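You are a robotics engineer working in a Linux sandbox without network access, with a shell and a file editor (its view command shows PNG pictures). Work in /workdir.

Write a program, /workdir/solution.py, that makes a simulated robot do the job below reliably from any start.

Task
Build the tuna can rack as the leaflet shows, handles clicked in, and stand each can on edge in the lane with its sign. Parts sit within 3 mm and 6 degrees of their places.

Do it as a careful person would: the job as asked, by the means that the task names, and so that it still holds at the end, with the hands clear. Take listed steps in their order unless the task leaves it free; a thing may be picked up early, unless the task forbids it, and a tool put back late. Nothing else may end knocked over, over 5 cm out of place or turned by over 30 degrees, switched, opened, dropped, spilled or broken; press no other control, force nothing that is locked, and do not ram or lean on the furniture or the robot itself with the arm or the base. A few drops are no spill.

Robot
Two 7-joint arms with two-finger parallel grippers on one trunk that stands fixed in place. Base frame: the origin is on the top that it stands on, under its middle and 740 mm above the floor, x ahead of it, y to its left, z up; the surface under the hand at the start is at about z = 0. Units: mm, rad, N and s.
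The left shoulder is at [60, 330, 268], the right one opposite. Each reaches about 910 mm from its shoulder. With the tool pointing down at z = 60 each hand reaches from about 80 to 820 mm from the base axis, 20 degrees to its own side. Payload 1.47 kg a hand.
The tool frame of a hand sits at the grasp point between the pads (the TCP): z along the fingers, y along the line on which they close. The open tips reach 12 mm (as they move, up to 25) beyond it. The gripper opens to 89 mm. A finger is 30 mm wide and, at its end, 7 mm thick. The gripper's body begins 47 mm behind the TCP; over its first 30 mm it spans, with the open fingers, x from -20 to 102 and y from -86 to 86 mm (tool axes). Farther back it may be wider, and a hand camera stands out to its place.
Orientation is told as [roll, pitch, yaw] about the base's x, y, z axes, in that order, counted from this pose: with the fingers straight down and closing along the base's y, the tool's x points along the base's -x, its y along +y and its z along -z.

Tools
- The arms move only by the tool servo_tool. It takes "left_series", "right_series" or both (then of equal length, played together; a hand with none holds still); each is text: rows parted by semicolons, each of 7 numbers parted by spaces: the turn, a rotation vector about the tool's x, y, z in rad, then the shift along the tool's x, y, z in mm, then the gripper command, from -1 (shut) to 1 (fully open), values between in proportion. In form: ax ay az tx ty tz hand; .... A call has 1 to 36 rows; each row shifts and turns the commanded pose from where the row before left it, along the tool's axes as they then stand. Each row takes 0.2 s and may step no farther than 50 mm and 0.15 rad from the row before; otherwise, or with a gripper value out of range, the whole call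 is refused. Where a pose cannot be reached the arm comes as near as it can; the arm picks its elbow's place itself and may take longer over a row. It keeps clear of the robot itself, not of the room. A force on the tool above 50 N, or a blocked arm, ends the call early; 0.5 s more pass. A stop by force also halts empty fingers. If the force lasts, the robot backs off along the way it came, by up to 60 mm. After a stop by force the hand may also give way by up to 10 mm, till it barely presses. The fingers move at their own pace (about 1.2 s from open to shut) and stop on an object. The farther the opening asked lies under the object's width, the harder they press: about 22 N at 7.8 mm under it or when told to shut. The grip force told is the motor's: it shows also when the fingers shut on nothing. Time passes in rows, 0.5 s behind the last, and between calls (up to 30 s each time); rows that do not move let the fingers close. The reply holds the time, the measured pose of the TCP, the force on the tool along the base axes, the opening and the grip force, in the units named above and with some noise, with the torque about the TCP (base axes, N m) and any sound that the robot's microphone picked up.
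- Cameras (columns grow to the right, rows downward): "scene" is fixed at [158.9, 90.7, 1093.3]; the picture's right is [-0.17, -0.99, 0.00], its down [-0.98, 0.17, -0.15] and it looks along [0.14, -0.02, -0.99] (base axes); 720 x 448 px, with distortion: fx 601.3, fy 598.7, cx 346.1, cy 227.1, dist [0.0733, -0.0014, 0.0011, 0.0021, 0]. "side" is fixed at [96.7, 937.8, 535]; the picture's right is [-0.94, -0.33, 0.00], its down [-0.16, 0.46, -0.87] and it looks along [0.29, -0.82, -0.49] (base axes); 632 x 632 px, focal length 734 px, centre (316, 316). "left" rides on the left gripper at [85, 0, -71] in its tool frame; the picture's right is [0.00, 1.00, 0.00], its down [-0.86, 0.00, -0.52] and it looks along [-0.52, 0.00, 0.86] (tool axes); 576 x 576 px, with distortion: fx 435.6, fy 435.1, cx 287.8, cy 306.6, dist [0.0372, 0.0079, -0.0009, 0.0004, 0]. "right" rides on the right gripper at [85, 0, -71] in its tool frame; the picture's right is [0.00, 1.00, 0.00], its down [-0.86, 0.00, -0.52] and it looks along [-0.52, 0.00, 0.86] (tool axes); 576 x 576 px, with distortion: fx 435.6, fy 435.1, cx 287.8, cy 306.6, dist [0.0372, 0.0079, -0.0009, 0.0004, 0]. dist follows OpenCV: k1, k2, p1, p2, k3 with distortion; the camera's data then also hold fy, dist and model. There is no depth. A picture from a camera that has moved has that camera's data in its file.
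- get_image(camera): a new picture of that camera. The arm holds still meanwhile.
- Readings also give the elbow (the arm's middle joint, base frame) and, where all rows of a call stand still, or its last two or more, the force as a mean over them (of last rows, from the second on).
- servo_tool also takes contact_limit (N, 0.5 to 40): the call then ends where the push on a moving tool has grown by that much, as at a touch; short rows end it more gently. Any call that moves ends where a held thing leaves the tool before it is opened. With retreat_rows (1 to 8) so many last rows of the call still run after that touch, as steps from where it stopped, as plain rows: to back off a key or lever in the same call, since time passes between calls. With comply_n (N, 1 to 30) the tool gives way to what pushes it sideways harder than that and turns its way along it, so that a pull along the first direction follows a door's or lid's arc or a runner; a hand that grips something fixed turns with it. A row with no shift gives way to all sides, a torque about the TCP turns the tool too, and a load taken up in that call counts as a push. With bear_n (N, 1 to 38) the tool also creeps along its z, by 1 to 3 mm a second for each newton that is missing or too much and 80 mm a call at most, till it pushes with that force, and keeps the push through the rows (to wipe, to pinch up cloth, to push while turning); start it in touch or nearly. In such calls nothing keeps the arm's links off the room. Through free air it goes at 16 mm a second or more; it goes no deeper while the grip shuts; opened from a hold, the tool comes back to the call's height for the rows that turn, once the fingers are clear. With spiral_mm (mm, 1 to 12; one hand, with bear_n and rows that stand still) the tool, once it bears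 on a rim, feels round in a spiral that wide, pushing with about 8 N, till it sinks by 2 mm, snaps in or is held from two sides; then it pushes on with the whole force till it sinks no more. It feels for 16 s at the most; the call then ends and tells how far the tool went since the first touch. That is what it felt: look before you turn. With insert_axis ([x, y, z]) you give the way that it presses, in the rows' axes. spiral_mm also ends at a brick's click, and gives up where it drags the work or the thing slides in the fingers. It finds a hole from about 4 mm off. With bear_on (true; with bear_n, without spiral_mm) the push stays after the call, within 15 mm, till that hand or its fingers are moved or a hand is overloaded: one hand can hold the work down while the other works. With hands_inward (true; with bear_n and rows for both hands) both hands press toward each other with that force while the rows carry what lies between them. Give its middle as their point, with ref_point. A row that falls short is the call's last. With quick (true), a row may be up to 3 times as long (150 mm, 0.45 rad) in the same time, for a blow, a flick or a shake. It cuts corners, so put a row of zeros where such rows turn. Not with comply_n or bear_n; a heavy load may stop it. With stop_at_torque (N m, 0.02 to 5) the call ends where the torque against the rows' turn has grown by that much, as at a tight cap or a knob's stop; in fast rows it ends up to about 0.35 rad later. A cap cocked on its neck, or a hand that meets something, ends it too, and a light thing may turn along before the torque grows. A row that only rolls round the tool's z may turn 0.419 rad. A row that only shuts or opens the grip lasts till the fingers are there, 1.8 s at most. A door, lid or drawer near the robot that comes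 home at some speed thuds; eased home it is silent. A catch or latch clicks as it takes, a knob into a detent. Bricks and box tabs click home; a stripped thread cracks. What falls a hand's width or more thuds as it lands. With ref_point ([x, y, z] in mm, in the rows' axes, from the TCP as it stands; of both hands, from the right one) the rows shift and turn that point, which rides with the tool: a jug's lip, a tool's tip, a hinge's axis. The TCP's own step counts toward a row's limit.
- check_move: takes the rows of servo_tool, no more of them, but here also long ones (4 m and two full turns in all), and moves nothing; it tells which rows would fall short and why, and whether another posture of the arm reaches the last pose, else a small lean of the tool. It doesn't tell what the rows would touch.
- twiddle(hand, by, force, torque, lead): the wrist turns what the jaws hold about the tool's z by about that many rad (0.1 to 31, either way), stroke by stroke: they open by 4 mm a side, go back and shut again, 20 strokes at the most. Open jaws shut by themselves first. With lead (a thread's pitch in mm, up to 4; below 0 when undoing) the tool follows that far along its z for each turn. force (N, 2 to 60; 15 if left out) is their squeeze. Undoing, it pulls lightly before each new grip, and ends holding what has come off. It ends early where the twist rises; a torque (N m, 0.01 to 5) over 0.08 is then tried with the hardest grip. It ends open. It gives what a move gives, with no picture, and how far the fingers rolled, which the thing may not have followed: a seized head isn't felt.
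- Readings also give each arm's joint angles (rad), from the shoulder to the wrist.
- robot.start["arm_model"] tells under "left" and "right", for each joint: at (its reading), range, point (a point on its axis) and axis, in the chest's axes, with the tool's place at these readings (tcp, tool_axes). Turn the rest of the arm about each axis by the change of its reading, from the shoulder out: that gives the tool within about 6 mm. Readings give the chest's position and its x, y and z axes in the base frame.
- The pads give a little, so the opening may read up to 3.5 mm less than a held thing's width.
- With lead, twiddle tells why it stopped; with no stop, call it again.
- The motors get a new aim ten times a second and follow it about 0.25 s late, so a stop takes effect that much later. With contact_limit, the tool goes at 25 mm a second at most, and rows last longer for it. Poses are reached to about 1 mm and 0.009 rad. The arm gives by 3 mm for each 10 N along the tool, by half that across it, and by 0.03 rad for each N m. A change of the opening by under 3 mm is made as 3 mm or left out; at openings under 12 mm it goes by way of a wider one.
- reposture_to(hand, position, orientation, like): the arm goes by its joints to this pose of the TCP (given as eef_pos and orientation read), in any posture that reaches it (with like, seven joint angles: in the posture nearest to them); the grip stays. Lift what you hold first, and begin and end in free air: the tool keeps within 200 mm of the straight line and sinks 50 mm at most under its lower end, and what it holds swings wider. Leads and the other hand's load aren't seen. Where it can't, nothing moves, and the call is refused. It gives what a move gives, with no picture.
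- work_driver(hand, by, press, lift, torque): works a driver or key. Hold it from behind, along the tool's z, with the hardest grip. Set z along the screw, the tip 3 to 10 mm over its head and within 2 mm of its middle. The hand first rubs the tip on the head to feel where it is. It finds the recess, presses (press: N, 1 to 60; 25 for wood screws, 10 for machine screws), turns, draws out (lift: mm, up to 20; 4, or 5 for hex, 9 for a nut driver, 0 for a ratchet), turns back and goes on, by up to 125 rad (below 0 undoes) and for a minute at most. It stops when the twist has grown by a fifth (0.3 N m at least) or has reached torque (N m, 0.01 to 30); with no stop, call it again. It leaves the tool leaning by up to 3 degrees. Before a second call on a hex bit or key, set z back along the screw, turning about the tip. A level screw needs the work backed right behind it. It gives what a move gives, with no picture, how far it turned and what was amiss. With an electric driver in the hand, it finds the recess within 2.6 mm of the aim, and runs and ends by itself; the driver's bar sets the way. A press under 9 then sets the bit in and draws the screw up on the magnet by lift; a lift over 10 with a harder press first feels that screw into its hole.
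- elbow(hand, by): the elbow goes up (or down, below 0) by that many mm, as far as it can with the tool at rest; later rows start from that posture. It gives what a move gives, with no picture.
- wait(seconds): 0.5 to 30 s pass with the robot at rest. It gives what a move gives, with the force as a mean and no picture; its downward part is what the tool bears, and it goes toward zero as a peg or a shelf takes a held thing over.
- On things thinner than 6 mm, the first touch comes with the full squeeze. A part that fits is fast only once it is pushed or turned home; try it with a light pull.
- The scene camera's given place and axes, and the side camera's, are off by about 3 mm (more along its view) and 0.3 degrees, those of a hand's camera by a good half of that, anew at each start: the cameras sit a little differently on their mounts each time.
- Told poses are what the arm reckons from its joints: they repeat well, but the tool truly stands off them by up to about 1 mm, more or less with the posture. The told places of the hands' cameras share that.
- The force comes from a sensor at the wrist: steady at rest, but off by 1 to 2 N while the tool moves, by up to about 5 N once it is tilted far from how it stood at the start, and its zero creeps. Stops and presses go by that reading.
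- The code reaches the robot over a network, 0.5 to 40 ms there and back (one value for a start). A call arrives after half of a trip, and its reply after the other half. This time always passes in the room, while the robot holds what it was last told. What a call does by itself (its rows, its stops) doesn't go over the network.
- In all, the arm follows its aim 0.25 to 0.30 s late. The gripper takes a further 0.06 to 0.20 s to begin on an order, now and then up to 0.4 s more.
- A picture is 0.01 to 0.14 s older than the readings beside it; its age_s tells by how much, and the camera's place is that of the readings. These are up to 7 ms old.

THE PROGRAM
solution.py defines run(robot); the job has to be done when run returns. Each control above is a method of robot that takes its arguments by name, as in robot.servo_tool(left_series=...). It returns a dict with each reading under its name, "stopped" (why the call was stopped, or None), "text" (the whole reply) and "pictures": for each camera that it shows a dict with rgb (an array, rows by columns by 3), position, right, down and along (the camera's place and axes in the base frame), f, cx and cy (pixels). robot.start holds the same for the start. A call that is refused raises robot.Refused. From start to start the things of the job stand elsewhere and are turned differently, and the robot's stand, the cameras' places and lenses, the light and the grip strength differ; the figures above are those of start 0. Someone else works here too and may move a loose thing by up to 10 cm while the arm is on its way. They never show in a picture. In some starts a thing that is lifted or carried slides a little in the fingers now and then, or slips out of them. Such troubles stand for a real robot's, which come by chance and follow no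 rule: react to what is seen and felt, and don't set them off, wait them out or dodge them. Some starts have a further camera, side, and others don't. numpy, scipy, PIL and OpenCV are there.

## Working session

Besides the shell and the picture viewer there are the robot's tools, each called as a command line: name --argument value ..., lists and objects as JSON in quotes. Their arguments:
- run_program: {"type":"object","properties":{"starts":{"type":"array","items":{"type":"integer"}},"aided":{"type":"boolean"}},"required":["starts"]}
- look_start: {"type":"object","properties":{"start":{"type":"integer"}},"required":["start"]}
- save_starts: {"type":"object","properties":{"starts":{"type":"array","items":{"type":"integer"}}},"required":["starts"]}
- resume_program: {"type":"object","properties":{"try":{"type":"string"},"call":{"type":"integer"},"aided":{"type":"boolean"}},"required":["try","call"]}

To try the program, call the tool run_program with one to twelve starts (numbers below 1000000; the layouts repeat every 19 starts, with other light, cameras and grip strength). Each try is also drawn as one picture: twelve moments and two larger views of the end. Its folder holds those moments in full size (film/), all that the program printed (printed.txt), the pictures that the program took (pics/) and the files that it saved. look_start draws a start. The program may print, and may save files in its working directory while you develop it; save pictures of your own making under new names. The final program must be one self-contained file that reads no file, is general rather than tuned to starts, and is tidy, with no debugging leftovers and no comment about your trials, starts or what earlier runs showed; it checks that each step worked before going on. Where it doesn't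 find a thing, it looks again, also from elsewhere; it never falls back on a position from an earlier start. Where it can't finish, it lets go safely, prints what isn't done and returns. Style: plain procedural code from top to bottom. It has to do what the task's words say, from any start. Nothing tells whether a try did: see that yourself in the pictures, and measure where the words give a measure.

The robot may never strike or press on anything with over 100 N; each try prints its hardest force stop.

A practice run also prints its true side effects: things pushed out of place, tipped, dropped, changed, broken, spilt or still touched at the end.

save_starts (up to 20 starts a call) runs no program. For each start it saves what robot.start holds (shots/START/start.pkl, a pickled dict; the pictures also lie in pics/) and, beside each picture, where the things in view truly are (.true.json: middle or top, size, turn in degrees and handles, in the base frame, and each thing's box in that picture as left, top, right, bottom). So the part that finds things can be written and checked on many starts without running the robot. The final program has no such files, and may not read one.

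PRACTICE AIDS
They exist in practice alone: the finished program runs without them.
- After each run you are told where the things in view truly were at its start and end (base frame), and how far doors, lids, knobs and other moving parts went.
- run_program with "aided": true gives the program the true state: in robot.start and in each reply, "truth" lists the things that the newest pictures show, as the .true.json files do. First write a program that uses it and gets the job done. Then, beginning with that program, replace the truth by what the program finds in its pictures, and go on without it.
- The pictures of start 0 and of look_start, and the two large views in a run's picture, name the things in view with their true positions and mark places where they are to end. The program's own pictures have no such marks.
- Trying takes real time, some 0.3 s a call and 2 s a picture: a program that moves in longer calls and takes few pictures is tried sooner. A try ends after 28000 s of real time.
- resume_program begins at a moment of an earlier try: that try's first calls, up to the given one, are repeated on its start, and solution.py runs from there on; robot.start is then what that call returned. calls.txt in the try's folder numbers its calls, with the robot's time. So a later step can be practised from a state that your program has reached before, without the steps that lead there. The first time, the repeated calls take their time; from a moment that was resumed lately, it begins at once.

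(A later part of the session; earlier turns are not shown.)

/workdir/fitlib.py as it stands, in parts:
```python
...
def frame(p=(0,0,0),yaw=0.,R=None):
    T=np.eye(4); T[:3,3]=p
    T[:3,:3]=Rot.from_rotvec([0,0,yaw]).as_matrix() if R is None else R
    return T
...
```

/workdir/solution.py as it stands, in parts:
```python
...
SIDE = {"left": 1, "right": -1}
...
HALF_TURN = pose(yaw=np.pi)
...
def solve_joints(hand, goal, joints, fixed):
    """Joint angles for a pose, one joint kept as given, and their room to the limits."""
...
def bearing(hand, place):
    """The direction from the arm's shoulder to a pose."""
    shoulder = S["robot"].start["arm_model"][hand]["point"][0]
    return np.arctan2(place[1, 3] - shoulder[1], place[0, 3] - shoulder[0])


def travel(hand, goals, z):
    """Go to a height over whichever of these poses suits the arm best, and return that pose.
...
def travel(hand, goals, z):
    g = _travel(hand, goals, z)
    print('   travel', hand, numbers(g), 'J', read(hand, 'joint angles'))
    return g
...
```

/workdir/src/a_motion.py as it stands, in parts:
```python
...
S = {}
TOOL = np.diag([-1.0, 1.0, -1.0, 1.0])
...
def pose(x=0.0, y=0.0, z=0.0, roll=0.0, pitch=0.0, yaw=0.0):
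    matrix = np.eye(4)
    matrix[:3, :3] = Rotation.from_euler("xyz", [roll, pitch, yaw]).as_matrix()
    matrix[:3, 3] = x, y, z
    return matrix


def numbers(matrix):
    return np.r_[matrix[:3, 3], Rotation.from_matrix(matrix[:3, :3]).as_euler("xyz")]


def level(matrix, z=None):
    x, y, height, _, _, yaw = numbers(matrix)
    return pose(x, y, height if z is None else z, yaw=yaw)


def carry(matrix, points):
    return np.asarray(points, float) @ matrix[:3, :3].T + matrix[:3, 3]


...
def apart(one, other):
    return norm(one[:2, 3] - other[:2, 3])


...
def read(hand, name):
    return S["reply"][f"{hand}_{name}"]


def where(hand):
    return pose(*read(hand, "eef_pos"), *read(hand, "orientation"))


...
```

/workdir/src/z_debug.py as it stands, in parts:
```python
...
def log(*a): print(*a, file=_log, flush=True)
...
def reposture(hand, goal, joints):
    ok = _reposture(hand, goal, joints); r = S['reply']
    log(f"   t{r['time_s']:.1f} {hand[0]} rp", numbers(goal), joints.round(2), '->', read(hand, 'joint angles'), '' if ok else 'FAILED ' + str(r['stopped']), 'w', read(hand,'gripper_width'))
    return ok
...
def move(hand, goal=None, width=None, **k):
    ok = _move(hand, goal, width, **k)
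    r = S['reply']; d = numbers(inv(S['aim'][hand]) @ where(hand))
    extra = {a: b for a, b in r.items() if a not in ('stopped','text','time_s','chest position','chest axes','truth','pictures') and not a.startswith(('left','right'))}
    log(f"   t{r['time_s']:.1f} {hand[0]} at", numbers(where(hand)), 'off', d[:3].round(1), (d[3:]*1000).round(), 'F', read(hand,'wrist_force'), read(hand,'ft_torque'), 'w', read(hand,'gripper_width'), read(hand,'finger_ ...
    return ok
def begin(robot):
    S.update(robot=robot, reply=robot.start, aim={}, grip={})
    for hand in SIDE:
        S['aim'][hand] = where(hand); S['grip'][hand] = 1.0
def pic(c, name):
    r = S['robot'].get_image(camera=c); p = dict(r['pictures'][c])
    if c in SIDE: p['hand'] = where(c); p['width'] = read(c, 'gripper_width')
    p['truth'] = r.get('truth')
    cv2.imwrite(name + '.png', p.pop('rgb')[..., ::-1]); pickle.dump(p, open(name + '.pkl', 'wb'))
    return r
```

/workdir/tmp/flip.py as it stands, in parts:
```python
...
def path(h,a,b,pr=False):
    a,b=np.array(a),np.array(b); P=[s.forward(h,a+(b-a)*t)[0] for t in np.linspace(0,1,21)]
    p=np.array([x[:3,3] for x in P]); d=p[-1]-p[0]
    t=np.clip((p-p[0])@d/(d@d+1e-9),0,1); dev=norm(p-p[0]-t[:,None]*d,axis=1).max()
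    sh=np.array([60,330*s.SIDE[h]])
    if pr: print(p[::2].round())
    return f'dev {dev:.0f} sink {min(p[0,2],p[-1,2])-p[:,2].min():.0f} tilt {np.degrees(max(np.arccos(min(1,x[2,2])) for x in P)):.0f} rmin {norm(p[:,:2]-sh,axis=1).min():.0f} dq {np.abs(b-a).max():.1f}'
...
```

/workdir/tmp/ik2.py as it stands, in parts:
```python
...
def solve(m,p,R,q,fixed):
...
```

View /workdir/tmp/m.png

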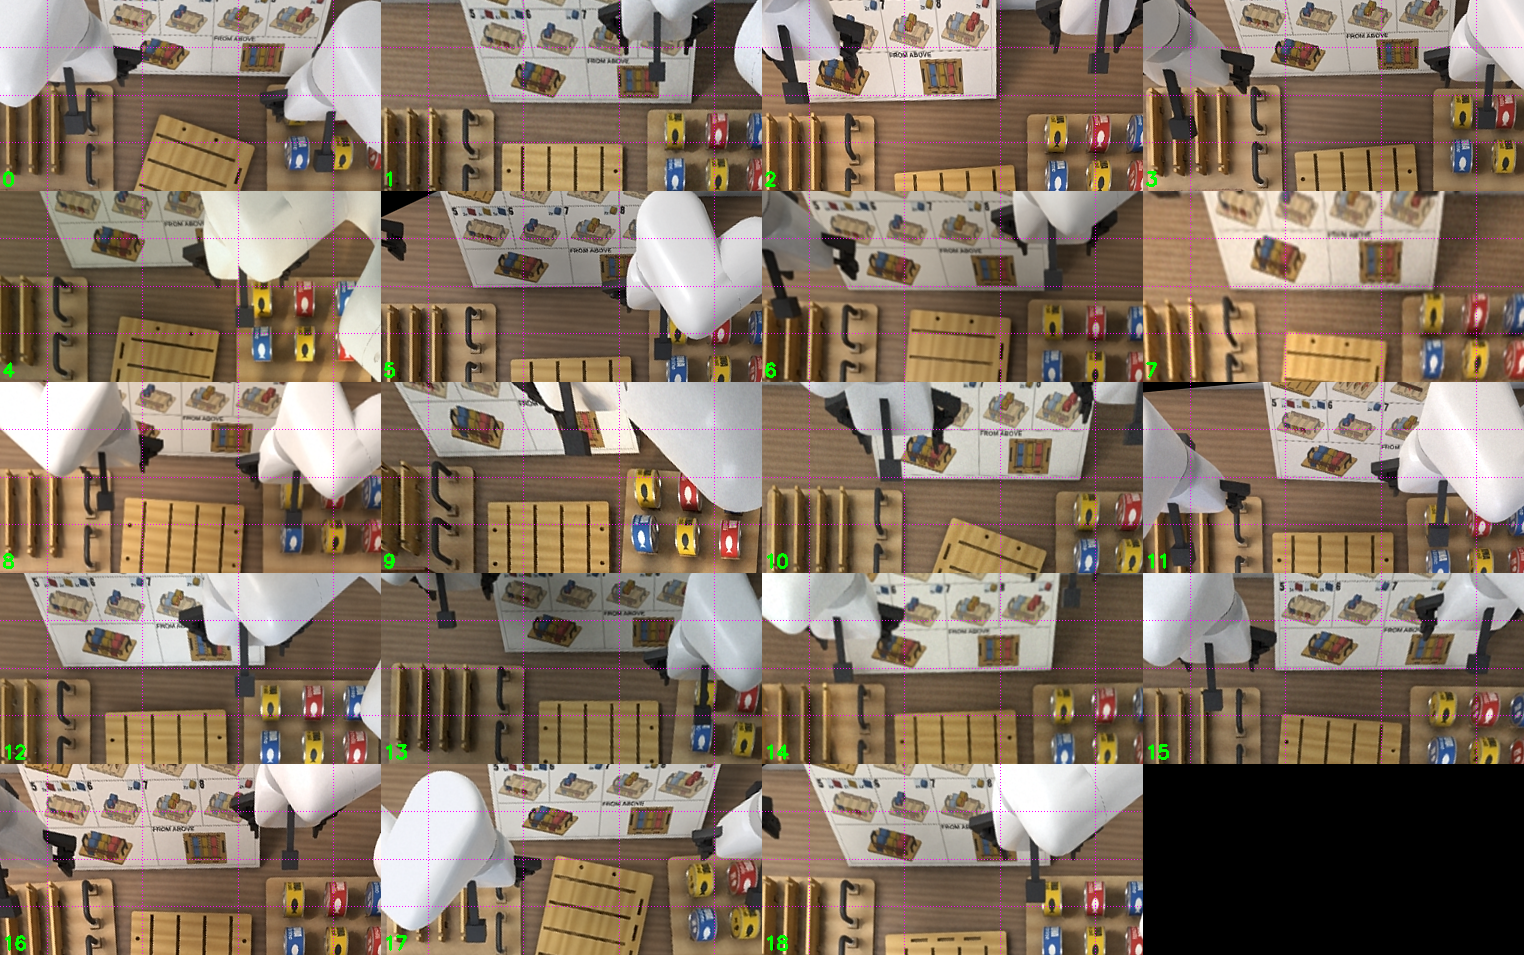

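```bash
cd /workdir/src && cat > b_shapes.py <<'E'


# ---------------------------------------------------------------- shapes
# A shape is a table of edge points. A row holds the point, the edge's direction, the normals of the two
# faces that meet there, a radius (for the outline of something round, whose axis the point lies on)
# and whether the second face's side is known to be the darker one.

UP = (0.0, 0.0, 1.0)
NONE = (0.0, 0.0, 0.0)


def edge(start, end, first=NONE, second=NONE, radius=0.0, dark=0):
    start, way = np.array(start, float), np.subtract(end, start)
    length = norm(way)
    count = max(3, int(length / 4)) if length > 4 else 1
    rim = min(0.5, 1.5 / length)
    return [[*(start + share * way), *(way / length), *first, *second, radius, dark]
            for share in np.linspace(rim, 1 - rim, count)]


def opening(corners, dark=1):
    """The rim of an opening in the base's top, corners counter-clockwise."""
    rows = []
    for (x0, y0), (x1, y1) in zip(corners, np.roll(corners, -1, 0)):
        inward = np.array([y0 - y1, x1 - x0, 0]) / np.hypot(x1 - x0, y1 - y0)
        rows += edge((x0, y0, 0), (x1, y1, 0), UP, inward, dark=dark)
    return rows


def oblong(x, y, length, width):
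    return [(x + a * length / 2, y + b * width / 2) for a, b in ((-1, -1), (1, -1), (1, 1), (-1, 1))]


def arc(x, y, radius, first, last, count):
    angles = np.radians(np.linspace(first, last, count))
    return list(zip(x + radius * np.cos(angles), y + radius * np.sin(angles)))


def base_shape():
    rows = opening(oblong(0, 0, 250, 208)[::-1], dark=0)
    for x in PANEL_X:
        rows += opening(oblong(x, MIDDLE_Y, 7, 173))
    for x in LANE_X.values():
        rows += opening(oblong(x, SIGN_Y, 35, 7))
    for x in HANDLE_X:
        for y in (MIDDLE_Y - 35, MIDDLE_Y + 35):
            rows += opening(arc(x, y, 4.6, 0, 337.5, 16))
    return np.array(rows)


def plate_shape(half):
    """A 6 mm plate from the +x half of its outline, going round from the underside to the top."""
    corners = np.array(half + [(-x, z) for x, z in half[::-1]], float)
    ways = np.roll(corners, -1, 0) - corners
    normals = np.c_[ways[:, 1], 0 * ways[:, 0], -ways[:, 0]] / norm(ways, axis=1)[:, None]
    rows = []
    for i, ((x, z), (dx, dz)) in enumerate(zip(corners, ways)):
        if np.hypot(dx, dz) > 4:
            for y in (-3, 3):
                rows += edge((x, y, z), (x + dx, y, z + dz), normals[i], (0, y / 3, 0))
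        if np.cross(normals[i], normals[i - 1])[1] > 0 and z > 0:
            rows += edge((x, -3, z), (x, 3, z), normals[i], normals[i - 1]) * 2
    return np.array(rows)


def handle_shape():
    half = [(35, HANDLE_FOOT + 5)] + arc(35 - HANDLE_BEND, HANDLE_BAR - HANDLE_BEND, HANDLE_BEND, 0, 90, 7)
    line = half + [(-x, z) for x, z in half[::-1]]
    return np.array([row for (x0, z0), (x1, z1) in zip(line, line[1:]) for side in (-1, 1)
                     for row in edge((x0, 0, z0), (x1, 0, z1), radius=side * HANDLE_TUBE, dark=1)])


def can_shape():
    rows = [row for side in (-1, 1) for row in edge((0, -15, 33), (0, 15, 33), radius=side * 32.5) * 3]
    ring = arc(0, 33, 32.7, 0, 360, 55)
    for (x0, z0), (x1, z1) in zip(ring, ring[1:]):
        outward = np.array([x0 + x1, 0, z0 + z1 - 66]) / 65.4
        for y in (-CAN_LABEL, CAN_LABEL):
            rows += edge((x0, y, z0), (x1, y, z1), outward, outward)
    return np.array(rows)


MIDDLE_Y, SIGN_Y = 12.0, -90.0
PANEL_X = (-82.5, -27.5, 27.5, 82.5)
HANDLE_X = (-111.0, 111.0)
LANE_X = {"blue": -55.0, "yellow": 0.0, "red": 55.0}
HANDLE_FOOT, HANDLE_BAR, HANDLE_BEND, HANDLE_TUBE = 9.0, 51.5, 10.0, 5.75
CAN_LABEL = 16.0
BASE_TOP, TRAY_TOP = 14.0, 10.0

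SHAPE = {
    "base": base_shape(),
    "panel": plate_shape([(86, 0)] + arc(83, 37, 3, 0, 90, 4) + [
        (79.5, 40), (78, 38.5), (78, 24), (71, 24), (71, 38.5), (69.5, 40)]),
    "rail": plate_shape([(24, 0), (24, 14), (31, 14), (31, 0), (79, 0), (79, 14), (86, 14), (86, 0), (95, 0)]
                        + arc(92, 31, 3, 0, 90, 4)),
    "sign": plate_shape([(17, 0), (17, 36)]),
    "handle": handle_shape(),
    "can": can_shape(),
}
SIZE = {"base": (250, 208, -14), "panel": (172, 6, 40), "rail": (190, 6, 34), "sign": (34, 6, 36),
        "handle": (83, 13, HANDLE_BAR + HANDLE_TUBE), "can": (66, 38, 66)}


def block(kind, place):
    """The box round a part, as its middle's pose and its half sizes with a margin."""
    return place @ pose(z=SIZE[kind][2] / 2), np.abs(SIZE[kind]) / 2 + 1.2


def shifted(shape, place):
    moved = shape.copy()
    moved[:, :12] = (shape[:, :12].reshape(-1, 3) @ place[:3, :3].T).reshape(-1, 12)
    moved[:, :3] += place[:3, 3]
    return moved


def model(parts):
    """The edges and boxes of some parts, given as kind and pose, that make one thing."""
    blocks = [block(kind, place) for kind, place in parts]
    tables = []
    for i, (kind, place) in enumerate(parts):
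        table = shifted(SHAPE[kind], place)
        for middle, half in blocks[:i] + blocks[i + 1:]:
            table = table[(np.abs(carry(inv(middle), table[:, :3])) > half).any(1)]
        tables.append(table)
    return np.vstack(tables), blocks


def alone(kind):
    return model([(kind, pose())])
E
cat > c_vision.py <<'E'


# ---------------------------------------------------------------- seeing

def make_view(hand, picture, at, width):
    """A picture with its camera's pose and the boxes round the fingers that show in it."""
    camera = pose(*picture["position"])
    axes = np.array([picture["right"], picture["down"], picture["along"]], float).T
    camera[:3, :3] = Rotation.from_matrix(axes).as_matrix()
    tip = np.interp(width, [0, 46, 70, 89], [25.5, 24, 19.5, 13])
    fingers = []
    for side in (-1, 1):
        fingers.append((at @ pose(0, side * (width / 2 + 8), 35 - tip), np.array([16.5, 9, 36.5])))
        fingers.append((at @ pose(0, side * (width / 2 + 46), 66 - tip), np.array([22, 44, 37])))
    image = cv2.GaussianBlur(picture["rgb"].astype(np.float32), (0, 0), 0.7)
    return dict(picture, image=image, hand=at, told=camera, camera=camera @ S["mount"][hand], blocks=fingers)


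def look(hand):
    picture = S["robot"].get_image(camera=hand)["pictures"][hand]
    return make_view(hand, picture, where(hand), read(hand, "gripper_width"))


def project(view, points):
    local = carry(inv(view["camera"]), points)
    x, y = np.moveaxis(local[..., :2] / np.maximum(local[..., 2:], 1), -1, 0)
    k1, k2, p1, p2, k3 = view.get("dist", np.zeros(5))
    r2 = np.minimum(x * x + y * y, 3)
    swell = 1 + r2 * (k1 + r2 * (k2 + r2 * k3))
    return np.stack([view["cx"] + view["f"] * (x * swell + 2 * p1 * x * y + p2 * (r2 + 2 * x * x)),
                     view["cy"] + view.get("fy", view["f"]) * (y * swell + 2 * p2 * x * y + p1 * (r2 + 2 * y * y))], -1)


def sample(image, pixels):
    flat = pixels.astype(np.float32).reshape(len(pixels), -1, 2)
    values = cv2.remap(image, flat[..., 0], flat[..., 1], cv2.INTER_LINEAR, borderMode=cv2.BORDER_REPLICATE)
    return values.reshape(pixels.shape[:-1] + image.shape[2:])


def unit(vectors):
    return vectors / (norm(vectors, axis=-1, keepdims=True) + 1e-9)


def dot(one, other):
    return (one * other).sum(-1)


def in_sight(view, points, blocks=()):
    """Which points lie in the picture with no finger or box in front of them."""
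    pixels = project(view, points)
    seen = ((pixels > 4) & (pixels < np.array(view["image"].shape[1::-1]) - 5)).all(-1)
    for i, (middle, half) in enumerate([*view["blocks"], *blocks]):
        start = carry(inv(middle), points)
        ray = carry(inv(middle), view["camera"][:3, 3]) - start + 1e-9
        low, high = (-half - start) / ray, (half - start) / ray
        enters, leaves = np.minimum(low, high).max(-1), np.maximum(low, high).min(-1)
        seen &= (enters > leaves) | ((leaves if i < len(view["blocks"]) else enters) < 0)
    return seen


def visible_edges(view, thing, place):
    """The edge points of a thing that show: place, direction and darker side in its own frame."""
    table, blocks = thing
    points, ways, radius = table[:, :3], table[:, 3:6], table[:, 12:13]
    eye = carry(inv(place), view["camera"][:3, 3])
    ray = eye - points
    ray -= ways * dot(ray, ways)[:, None]
    lean = np.clip(radius / norm(ray, axis=1, keepdims=True), -1, 1)
    offset = radius * (np.sqrt(1 - lean ** 2) * np.cross(ways, unit(ray)) + lean * unit(ray))
    points = points + offset
    faces = dot(table[:, 6:12].reshape(-1, 2, 3), unit(ray)[:, None])
    smooth = np.abs(dot(table[:, 6:9], table[:, 9:12]) - 0.87) < 0.1
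    shows = np.where(smooth, faces.prod(1) < 0, faces.max(1) > 0.15)
    shows |= (radius[:, 0] != 0) & (np.abs(dot(unit(eye - points), ways)) < 0.9)
    shows &= in_sight(view, carry(place, points), [(place @ middle, half) for middle, half in blocks])
    darker = (table[:, 9:12] - unit(offset)) * table[:, 13:]
    return points[shows], ways[shows], darker[shows]


def find_edges(view, thing, place, reach):
    """Look across each edge for the picture's own edge, so many pixels to either side."""
    points, ways, darker = visible_edges(view, thing, place)
    if len(points) == 0:
        return points, np.zeros((0, 2)), np.zeros((0, 2)), np.zeros(0)
    pixels = project(view, carry(place, points))
    along = unit(project(view, carry(place, points + 0.1 * ways)) - pixels)
    across = along[:, ::-1] * [-1, 1]
    sign = np.sign(dot(project(view, carry(place, points + 0.1 * darker)) - pixels, across))
    steps = np.arange(-reach - 1, reach + 1.01, 0.5)
    line = pixels[:, None] + steps[:, None] * across[:, None]
    profile = sum(sample(view["image"], line + shift * along[:, None]) for shift in (-1, 0, 1)) / 3
    slope = profile[:, 2:] - profile[:, :-2]
    slope = np.where(sign[:, None] == 0, norm(slope, axis=2) / 1.5, -sign[:, None] * slope[..., :2].mean(2))
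    before, peak, after = slope[:, :-2], slope[:, 1:-1], slope[:, 2:]
    merit = np.sqrt(np.maximum(peak, 0)) * (peak >= before) * (peak >= after) * np.exp(-(steps[2:-2] / reach) ** 2)
    best = np.arange(len(points)), merit.argmax(1)
    offset = steps[2:-2][best[1]] + 0.25 * ((before - after) / np.minimum(before - 2 * peak + after, -1e-3))[best]
    strength = np.where(merit[best] > 0, peak[best], 0)
    return points, pixels + offset.clip(-reach, reach)[:, None] * across, across, strength ** 2 / (strength ** 2 + 16)


def fit(views, thing, guess, freedom, reaches=(10, 6, 4, 2.5, 2.5)):
    """The pose near a guess at which a thing's edges meet the pictures', and the share that do.

    freedom is how far the guess may be off along and about the thing's own axes.
    """
    change, prior, share = np.zeros(6), 1 / np.square(freedom), 0.0
    steps = np.diag([0.01, 0.01, 0.01, 1e-4, 1e-4, 1e-4])
    for reach in reaches:
        found = [find_edges(view, thing, guess @ pose(*change), reach) for view in views]
        trust = np.concatenate([edges[3] for edges in found])
        if len(trust) < 12:
            return guess, 0.0

        def misses(change):
            place = guess @ pose(*change)
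            return np.concatenate([dot(project(view, carry(place, points)) - pixels, across)
                                   for view, (points, pixels, across, _) in zip(views, found)])

        miss = misses(change)
        jacobian = np.array([(misses(change + step) - miss) / step.max() for step in steps])
        for _ in range(5):
            weighted = jacobian * trust / (1 + (4 * miss / reach) ** 2)
            update = -np.linalg.solve(weighted @ jacobian.T + np.diag(prior), weighted @ miss + prior * change)
            change, miss = change + update, miss + update @ jacobian
        share = np.mean(trust * np.exp(-(miss / 0.9) ** 2))
    return guess @ pose(*change), share
E
cat > ../dev.py <<'E'
import sys,pickle,glob,time,os
import cv2,numpy as np
_src=''.join(open(f).read() for f in sorted(glob.glob('/workdir/src/[a-e]_*.py')))
exec(compile(_src,'core','exec'))
np.set_printoptions(suppress=True,linewidth=200,precision=3)
S['mount']={'left':np.eye(4),'right':np.eye(4)}
def load(f,hand='left'):
    p=pickle.load(open(f+'.pkl','rb'))
    if isinstance(p,tuple):
        p=p[0]; c=pose(*p['position']); c[:3,:3]=np.array([p['right'],p['down'],p['along']]).T
        m=pose(85,0,-71); m[:3,:3]=np.array([[0,1,0],[-.8572,0,-.515],[-.515,0,.8572]]).T
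        p['hand']=c@inv(m)@TOOL; p['width']=89
    else: p['rgb']=cv2.imread(f+'.png')[...,::-1].copy()
    v=make_view(hand,p,p['hand'],p['width'])
    if 'camera' in p: v['camera']=p['camera']; v['blocks']=p['blocks']
    return v
def draw(v,thing,place,sc=2,im=None,col=None):
    if im is None: im=cv2.resize(v['rgb'],None,fx=sc,fy=sc,interpolation=cv2.INTER_CUBIC)
    pts,px,ac,tr=find_edges(v,thing,place,2.5)
    uv=project(v,carry(place,pts)); r=np.abs(dot(uv-px,ac))
    for u,e,t in zip((uv+.5)*sc-.5,r,tr):
        c=col or ((0,255,0) if e<.9 and t>.4 else (255,0,0) if t>.4 else (0,128,255))
        cv2.circle(im,(int(round(u[0])),int(round(u[1]))),1 if sc>1 else 0,c,-1)
    return im
def crop(v,im,place,size,sc=2,z=25):
    u=(project(v,carry(place,[0,0,z]))*sc).astype(int); h=size//2
    u=np.clip(u,h,im.shape[0]-h); return im[u[1]-h:u[1]+h,u[0]-h:u[0]+h]
def sheet(ims,cols,f='/workdir/tmp/m.png',rot=True):
    H=max(i.shape[0] for i in ims);W=max(i.shape[1] for i in ims)
    ims=[np.pad(i[::-1,::-1] if rot else i,((0,H-i.shape[0]),(0,W-i.shape[1]),(0,0))) for i in ims]
    while len(ims)%cols: ims.append(ims[0]*0)
    cv2.imwrite(f,np.vstack([np.hstack(ims[i:i+cols]) for i in range(0,len(ims),cols)])[...,::-1])
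KIND=lambda n:'base' if 'base' in n else 'panel' if 'panel' in n else 'rail' if 'rail' in n else 'sign' if 'sign' in n else 'can' if 'tuna can' in n else None
def tpose(t): return pose(*t['centre'][:2],14 if 'base' in t['name'] else 10,yaw=np.radians(t['yaw']))
E
cd ..; cat > tmp/t1.py <<'E'
exec(open('/workdir/dev.py').read())
d='runs/008_start23/'; T=pickle.load(open(d+'things.pkl','rb'))
ims=[]
for name,kind in [('panel0','panel'),('rail0','rail'),('handle0','handle'),('sign_oil','sign'),('can0_brine','can'),('cal_left0','base')]:
    v=load(d+name)
    if kind=='handle': g=level(v['hand'],10)
    else: g=min([tpose(t) for t in T if KIND(t['name'])==kind],key=lambda p:apart(p,v['hand']))
    t=time.time(); P,q=fit([v],alone(kind),g,[5,5,2,.003,.003,.05],(16,10,6,4,2.5,2.5)); print(name,numbers(inv(g)@P),round(q,2),round(time.time()-t,2))
    ims.append(cv2.resize(draw(v,alone(kind),P),None,fx=.45,fy=.45,interpolation=cv2.INTER_AREA) if kind in('base',) else crop(v,draw(v,alone(kind),P,sc=1 if kind in('panel','rail') else 2),P,520,sc=1 if kind in('panel','rail') else 2))
sheet(ims,3)
E
python3 tmp/t1.py
```

```text
panel0 [-0.547  1.664  2.432  0.002  0.001 -0.   ] 0.74 0.02
rail0 [ 0.02  -2.364  3.256  0.    -0.001 -0.   ] 0.66 0.02
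handle0 [ 1.086 -1.855  2.983  0.001 -0.     0.001] 0.59 0.01
sign_oil [ 1.614  0.48  -2.619  0.    -0.001  0.001] 0.8 0.01
can0_brine [-4.07   0.292  0.646  0.    -0.     0.007] 0.76 0.01
cal_left0 [-0.193  2.245  2.299  0.001  0.005  0.005] 0.89 0.04
```

View /workdir/tmp/m.png

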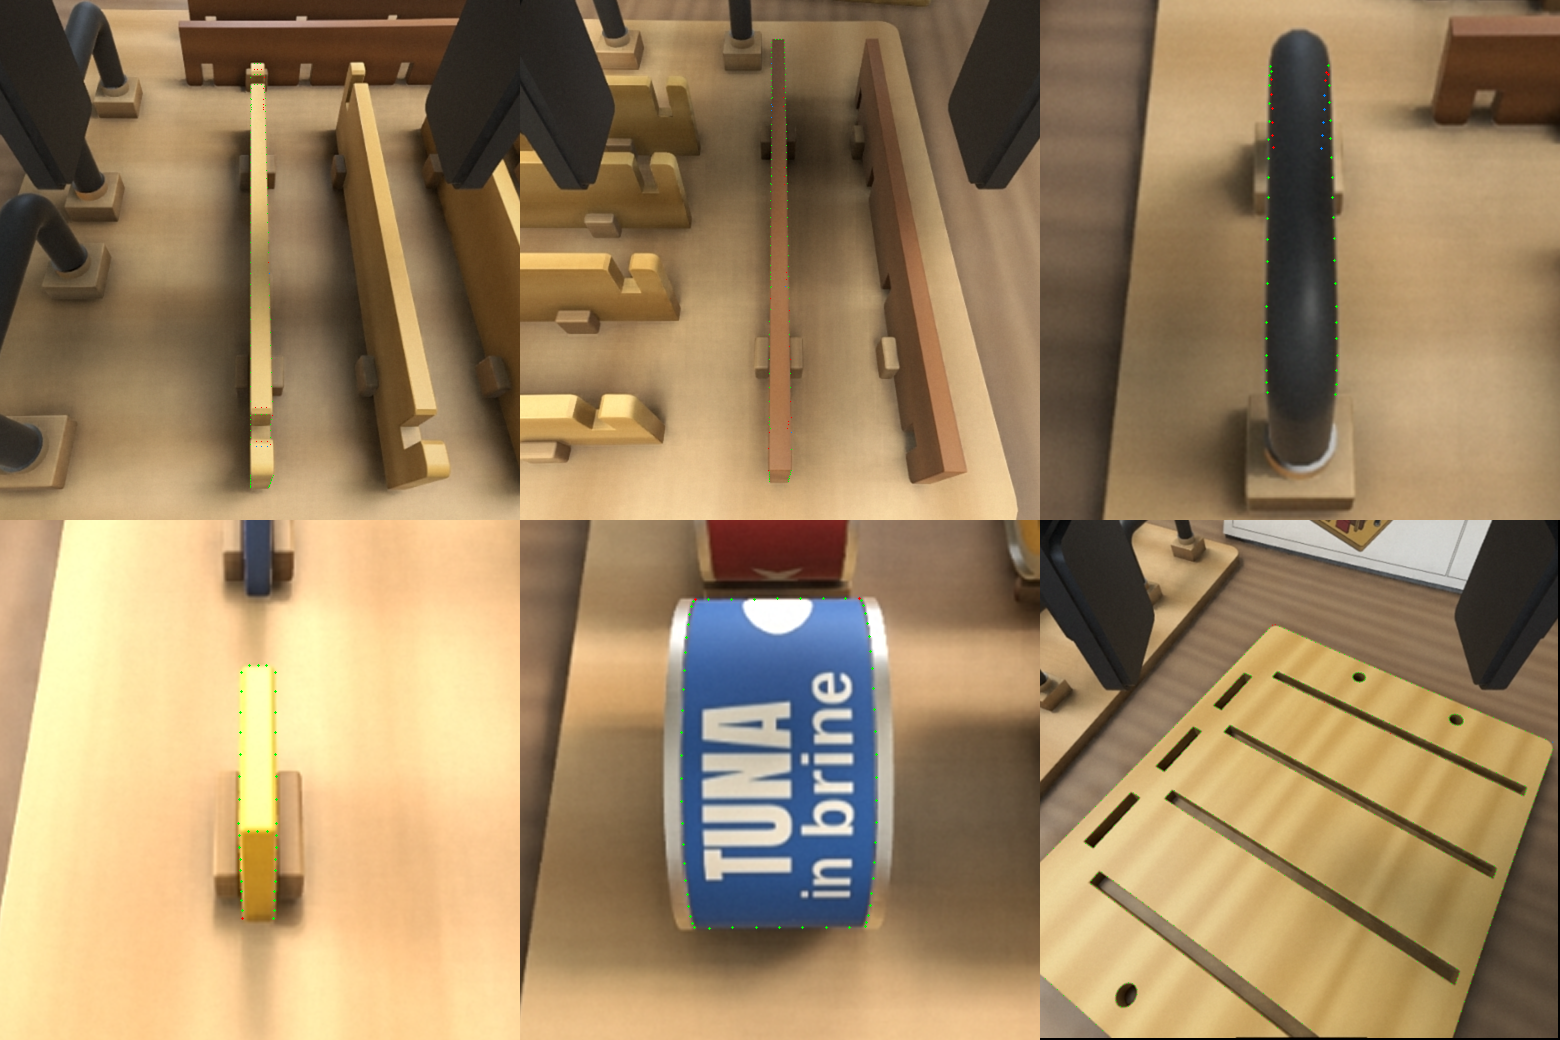

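```bash
cd /workdir; python3 - <<'E'
s=open('src/b_shapes.py').read()
s=s.replace('''(86, 0), (95, 0)]
                        + arc(92, 31, 3, 0, 90, 4)),''','''(86, 0),
                         (95, 0), (95, 34)]),''')
s=s.replace('''    return np.array([row for (x0, z0), (x1, z1) in zip(line, line[1:]) for side in (-1, 1)
                     for row in edge((x0, 0, z0), (x1, 0, z1), radius=side * HANDLE_TUBE, dark=1)])
''','''    rows = []
    for side in (-1, 1):
        for (x0, z0), (x1, z1) in zip(line, line[1:]):
            rows += edge((x0, 0, z0), (x1, 0, z1), radius=side * HANDLE_TUBE, dark=1)
        for end in (-1, 1):
            x, z = end * (35 - HANDLE_BEND), HANDLE_BAR - HANDLE_BEND
            rows += edge((x, -1, z), (x, 1, z), (end, 0, 1), radius=side * (HANDLE_BEND + HANDLE_TUBE), dark=1) * 4
    return np.array(rows)
''')
open('src/b_shapes.py','w').write(s)
s=open('src/c_vision.py').read()
s=s.replace('''    shows |= (radius[:, 0] != 0) & (np.abs(dot(unit(eye - points), ways)) < 0.9)
''','''    outline = (np.abs(dot(unit(eye - points), ways)) < 0.9) & (dot(unit(offset), table[:, 6:9]) > -0.01)
    shows = np.where(radius[:, 0] == 0, shows, outline)
''')
s+='''

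def mount_error(views, sightings):
    """How a hand's camera sits on its mount, from the base as seen with the hand turned about one axis.

    Also gives the base's pose and by how much the views still disagree.
    """
    def misses(values):
        mount, base = pose(*values[:6]), sightings[0] @ pose(*values[6:])
        views_apart = [numbers(inv(base) @ view["told"] @ mount @ inv(view["camera"]) @ seen)
                       / [0.3, 0.3, 0.3, 0.002, 0.002, 0.002] for view, seen in zip(views, sightings)]
        on_table = (numbers(base)[2:5] - [BASE_TOP, 0, 0]) / [0.5, 0.003, 0.003]
        return np.r_[values[:6] / [2, 2, 3, 0.004, 0.004, 0.004], on_table, np.ravel(views_apart)]

    solved = least_squares(misses, np.zeros(12))
    return pose(*solved.x[:6]), sightings[0] @ pose(*solved.x[6:]), np.abs(solved.fun[9:]).max()
'''
open('src/c_vision.py','w').write(s)
E
cat > tmp/t2.py <<'E'
exec(open('/workdir/dev.py').read())
import re,json
def things(d):
    T=pickle.load(open(d+'things.pkl','rb')) if os.path.exists(d+'things.pkl') else None
    if T is None:
        T={}
        for f in glob.glob(d+'*.pkl'):
            for t in pickle.load(open(f,'rb'))['truth']: T[t['name'],tuple(t['centre'])]=t
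        T=list(T.values())
    return T
def calib(d,hand,T,pr=True):
    S['mount'][hand]=np.eye(4)
    b=[tpose(t) for t in T if 'base' in t['name']][0]
    V=[load(d+f'cal_{hand}{i}',hand) for i in range(3)]
    F=[fit([v],alone('base'),b,[5,5,5,.01,.01,.05],(16,10,6,4,2.5,2.5)) for v in V]
    X,B,e=mount_error(V,[f[0] for f in F])
    if pr: print(d,hand,'X',numbers(X),'B',numbers(inv(b)@B),'e',round(e,2),[round(f[1],2) for f in F])
    S['mount'][hand]=X
if __name__=='__main__':
  for d in sys.argv[1:]:
    d+='/'; T=things(d)
    for hand,names in(('left',['panel0','panel3','rail0','rail1','handle0','handle1']),('right',[os.path.basename(f)[:-4] for f in sorted(glob.glob(d+'sign_*.pkl')+glob.glob(d+'can?_*.pkl'))])):
        if not os.path.exists(d+f'cal_{hand}2.pkl'): continue
        calib(d,hand,T)
        for name in names:
            if not os.path.exists(d+name+'.pkl'): continue
            kind=re.match('[a-z]+',name)[0]; v=load(d+name,hand)
            g=level(v['hand'],10) if kind=='handle' else min([tpose(t) for t in T if KIND(t['name'])==kind],key=lambda p:apart(p,v['hand']))
            P,q=fit([v],alone(kind),g,[5,5,2,.003,.003,.05],(16,10,6,4,2.5,2.5)); print('  ',name,numbers(inv(g)@P)[[0,1,2,5]],round(q,2))
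E
python3 tmp/t2.py runs/008_start{23,26,29}
```

```text
runs/008_start23/ left X [ 1.645 -0.186  2.224  0.003  0.002  0.001] B [0.675 0.187 0.059 0.    0.001 0.006] e 0.69 [np.float64(0.89), np.float64(0.9), np.float64(0.91)]
   panel0 [-1.186 -0.328 -0.064  0.   ] 0.74
   panel3 [-1.425 -0.309  0.201  0.   ] 0.72
   rail0 [ 0.395 -0.367 -0.417 -0.   ] 0.68
   rail1 [ 0.558 -0.509 -0.281  0.001] 0.57
   handle0 [-4.214  0.093  2.123  0.   ] 0.57
   handle1 [-3.177  0.128  1.454  0.002] 0.57
runs/008_start23/ right X [-0.288  2.955  0.523 -0.001  0.001  0.001] B [-0.058  0.08  -0.084  0.    -0.001  0.007] e 0.47 [np.float64(0.91), np.float64(0.88), np.float64(0.88)]
   can0_brine [-1.057  0.164  1.825  0.007] 0.76
   can1_oil [-1.139  0.475  1.299  0.012] 0.74
   can2_chilli [-0.844  0.529  1.724  0.004] 0.78
   sign_brine [ 1.152  0.183 -1.921  0.01 ] 0.88
   sign_chilli [ 1.122  0.769 -1.429  0.006] 0.82
   sign_oil [-1.461  0.626 -1.626  0.   ] 0.81
runs/008_start26/ left X [-0.537 -0.238 -4.833  0.001 -0.    -0.   ] B [ 0.113 -0.485 -0.107  0.     0.    -0.009] e 0.41 [np.float64(0.84), np.float64(0.83), np.float64(0.88)]
   panel0 [ 0.264 -0.603  0.317  0.001] 0.73
   panel3 [ 0.883 -0.894  0.397  0.001] 0.72
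   handle0 [-5.698  0.885  1.769 -0.001] 0.59
   handle1 [-5.539  0.26   1.445  0.002] 0.6
runs/008_start29/ left X [-1.051 -0.797 -1.52  -0.     0.001  0.001] B [ 0.728 -0.815 -0.011  0.    -0.001  0.002] e 0.89 [np.float64(0.83), np.float64(0.85), np.float64(0.86)]
   panel0 [-1.169  0.495  0.293  0.003] 0.68
   panel3 [-0.309  0.755  0.682  0.003] 0.71
   rail0 [-0.574 -0.032 -0.392  0.003] 0.6
   rail1 [-0.212 -0.088 -0.266  0.002] 0.56
   handle0 [-4.443 -0.472  2.241  0.001] 0.6
   handle1 [-4.489 -0.476  0.508  0.002] 0.58
```

```bash
cd /workdir/src; cat > ex5.py <<'E'
def calibrate(hand, base):
    views, seen = [], []
    S['mount'][hand] = np.eye(4)
    for i, turn in enumerate((60, 180, 300)):
        at = pose(*base[:2, 3], 150, yaw=bearing(hand, base) + np.radians(turn))
        move(hand, at, rest=2) if i else travel(hand, [at], 150)
        views.append(look(hand))
        seen.append(fit(views[-1:], alone('base'), base, [5, 5, 5, .01, .01, .05], (16, 10, 6, 4, 2.5, 2.5))[0])
    S['mount'][hand], base, e = mount_error(views, seen)
    log('calib', numbers(S['mount'][hand]), numbers(base), e)
    return base
def run(robot):
    begin(robot); S['mount'] = {h: np.eye(4) for h in SIDE}
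    h = 'left'
    travel('right', [pose(330, -300, 250, yaw=np.pi / 2)], 250)
    B = calibrate(h, pose(293, 156, 14, yaw=np.radians(171)))
    g = pose(351, 350, 10, yaw=np.pi)
    travel(h, [g @ pose(0, 0, 60, yaw=1.0)], 110); pic(h, 'hside0')
    travel(h, [g @ pose(0, 0, 60, yaw=-1.57)@pose(10)], 100); pic(h, 'hside1')
    travel(h, [g @ pose(0, 0, 60)], 125)
    P, q = fit([look(h)], alone('handle'), g, [5, 5, .5, .003, .003, .05]); log('handle', numbers(P), q)
    move(h, level(P, 100), width=30)
    move(h, level(P, 72), contact_limit=8, rest=1)
    move(h, width=0); pic(h, 'hgrip')
    move(h, level(P, 100), contact_limit=10)
    move(h, level(P, 140), rest=2); pic(h, 'hup')
    travel(h, [B @ pose(0, 12, 100, yaw=np.pi / 2), B @ pose(0, 12, 100, yaw=-np.pi / 2)], 150)
    H = where(h)
    for i, (dx, dy) in enumerate(((0, 0), (-30, 10))):
        at = pose(H[0, 3] - 170 + 40 + dx, H[1, 3] - 100 + dy, 90, pitch=-.6, yaw=0.7)
    hole = travel(h, [B @ pose(-111, 12, 60, yaw=np.pi / 2), B @ pose(-111, 12, 60, yaw=-np.pi / 2)], 105)
    v = look(h); pic(h, 'hhover')
    v['blocks'].append(block('handle', where(h) @ pose(z=-62)))
    B, q = fit([v], alone('base'), B, [5, 5, 1, .003, .003, .05]); log('base', numbers(B), q)
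    hole = min([B @ pose(-111, 12, 0, yaw=s * np.pi / 2) for s in (1, -1)], key=lambda p: abs(numbers(inv(hole) @ p)[5]))
    # right camera from the side
    a = hole @ pose(0, 0, 0, yaw=np.pi / 2)
    if a[0, 0] + a[1, 0] < 0: a = a @ HALF_TURN
    log('hole', numbers(hole))
    move(h, level(hole, 90), rest=2)
    move(h, level(hole, 55), contact_limit=4, step=3); pic(h, 'htouch')
    for f in (8, 12, 16, 20, 25, 30, 35):
        move(h, level(hole, 55), contact_limit=f, step=3)
        move(h, rest=2)
    pic(h, 'hin')
    move(h, S['aim'][h] @ pose(z=4), contact_limit=5, step=1)
    move(h, S['aim'][h] @ pose(z=-5), contact_limit=3, step=1)
    move(h, width=20)
    move(h, level(hole, 120), rest=2); pic(h, 'hdone')
    travel(h, [hole @ pose(0, 0, 60, yaw=1.57), hole @ pose(0, 0, 60, yaw=-1.57)], 100); pic(h, 'hdone2')
E
python3 - <<'E'
s=open('/workdir/src/ex5.py').read()
a=s.index("    travel(h, [B @ pose(0, 12, 100"); b=s.index("    hole = travel(")
s=s[:a]+"""    travel(h, [pose(330, 100, 100, yaw=np.pi)], 170)
    at = pose(330, -50, 130, pitch=-.6, yaw=np.pi / 2)
    reposture('right', at, solve_joints('right', at, [1.5, -.6, -.87, 2.8, .47, .3, 1.8], 2)[0]); move('right', rest=2); pic('right', 'hpins')
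    log('left', numbers(where(h)))
    move('right', pose(330, -120, 170, yaw=np.pi / 2)); travel('right', [pose(330, -300, 250, yaw=np.pi / 2)], 250)
"""+s[b:]
open('/workdir/src/ex5.py','w').write(s)
E
cat [a-e]_*.py z_debug.py ex5.py > ../solution.py
```

```text
(no output)
```

run_program --starts '[23]'

```text
start 23: the program ran to its end; ended at 86 s after 68 calls; force stops 0; side effects: none; picture: runs/009_start23/film.png
truly, at the start (base frame, mm): can rack base middle [293.0, 156.0, 7.0], turned 171.0 degrees; lane panel middle [415.0, 560.0, 30.0], turned 0.0 degrees; lane panel middle [415.0, 515.0, 30.0], turned 0.0 degrees; lane panel middle [415.0, 470.0, 30.0], turned 0.0 degrees; lane panel middle [415.0, 425.0, 30.0], turned 0.0 degrees; cross rail middle [290.0, 480.0, 27.0], turned -90.0 degrees; cross rail middle [245.0, 480.0, 27.0], turned -90.0 degrees; brine sign middle [265.0, -141.0, 28.0], turned -90.0 degrees; brine tuna can middle [456.0, -225.0, 43.0], turned -180.0 degrees; brine tuna can middle [365.0, -55.0, 43.0], turned -180.0 degrees; oil sign middle [265.0, -226.0, 28.0], turned -90.0 degrees; oil tuna can middle [455.0, -55.0, 43.0], turned -180.0 degrees; oil tuna can middle [366.0, -140.0, 43.0], turned -180.0 degrees; chilli sign middle [264.0, -56.0, 28.0], turned -90.0 degrees; chilli tuna can middle [456.0, -140.0, 43.0], turned -180.0 degrees; chilli tuna can middle [366.0, -225.0, 43.0], turned -180.0 degrees
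truly, at the end (base frame, mm): can rack base middle [293.0, 156.0, 7.0], turned 171.0 degrees; lane panel middle [415.0, 560.0, 30.0], turned 0.0 degrees; lane panel middle [415.0, 515.0, 30.0], turned 0.0 degrees; lane panel middle [415.0, 470.0, 30.0], turned 0.0 degrees; lane panel middle [415.0, 425.0, 30.0], turned 0.0 degrees; cross rail middle [290.0, 480.0, 27.0], turned -90.0 degrees; cross rail middle [245.0, 480.0, 27.0], turned -90.0 degrees; brine sign middle [265.0, -141.0, 28.0], turned -90.0 degrees; brine tuna can middle [456.0, -225.0, 43.0], turned -180.0 degrees; brine tuna can middle [365.0, -55.0, 43.0], turned -180.0 degrees; oil sign middle [265.0, -226.0, 28.0], turned -90.0 degrees; oil tuna can middle [455.0, -55.0, 43.0], turned -180.0 degrees; oil tuna can middle [366.0, -140.0, 43.0], turned -180.0 degrees; chilli sign middle [264.0, -56.0, 28.0], turned -90.0 degrees; chilli tuna can middle [456.0, -140.0, 43.0], turned -180.0 degrees; chilli tuna can middle [366.0, -225.0, 43.0], turned -180.0 degrees
```

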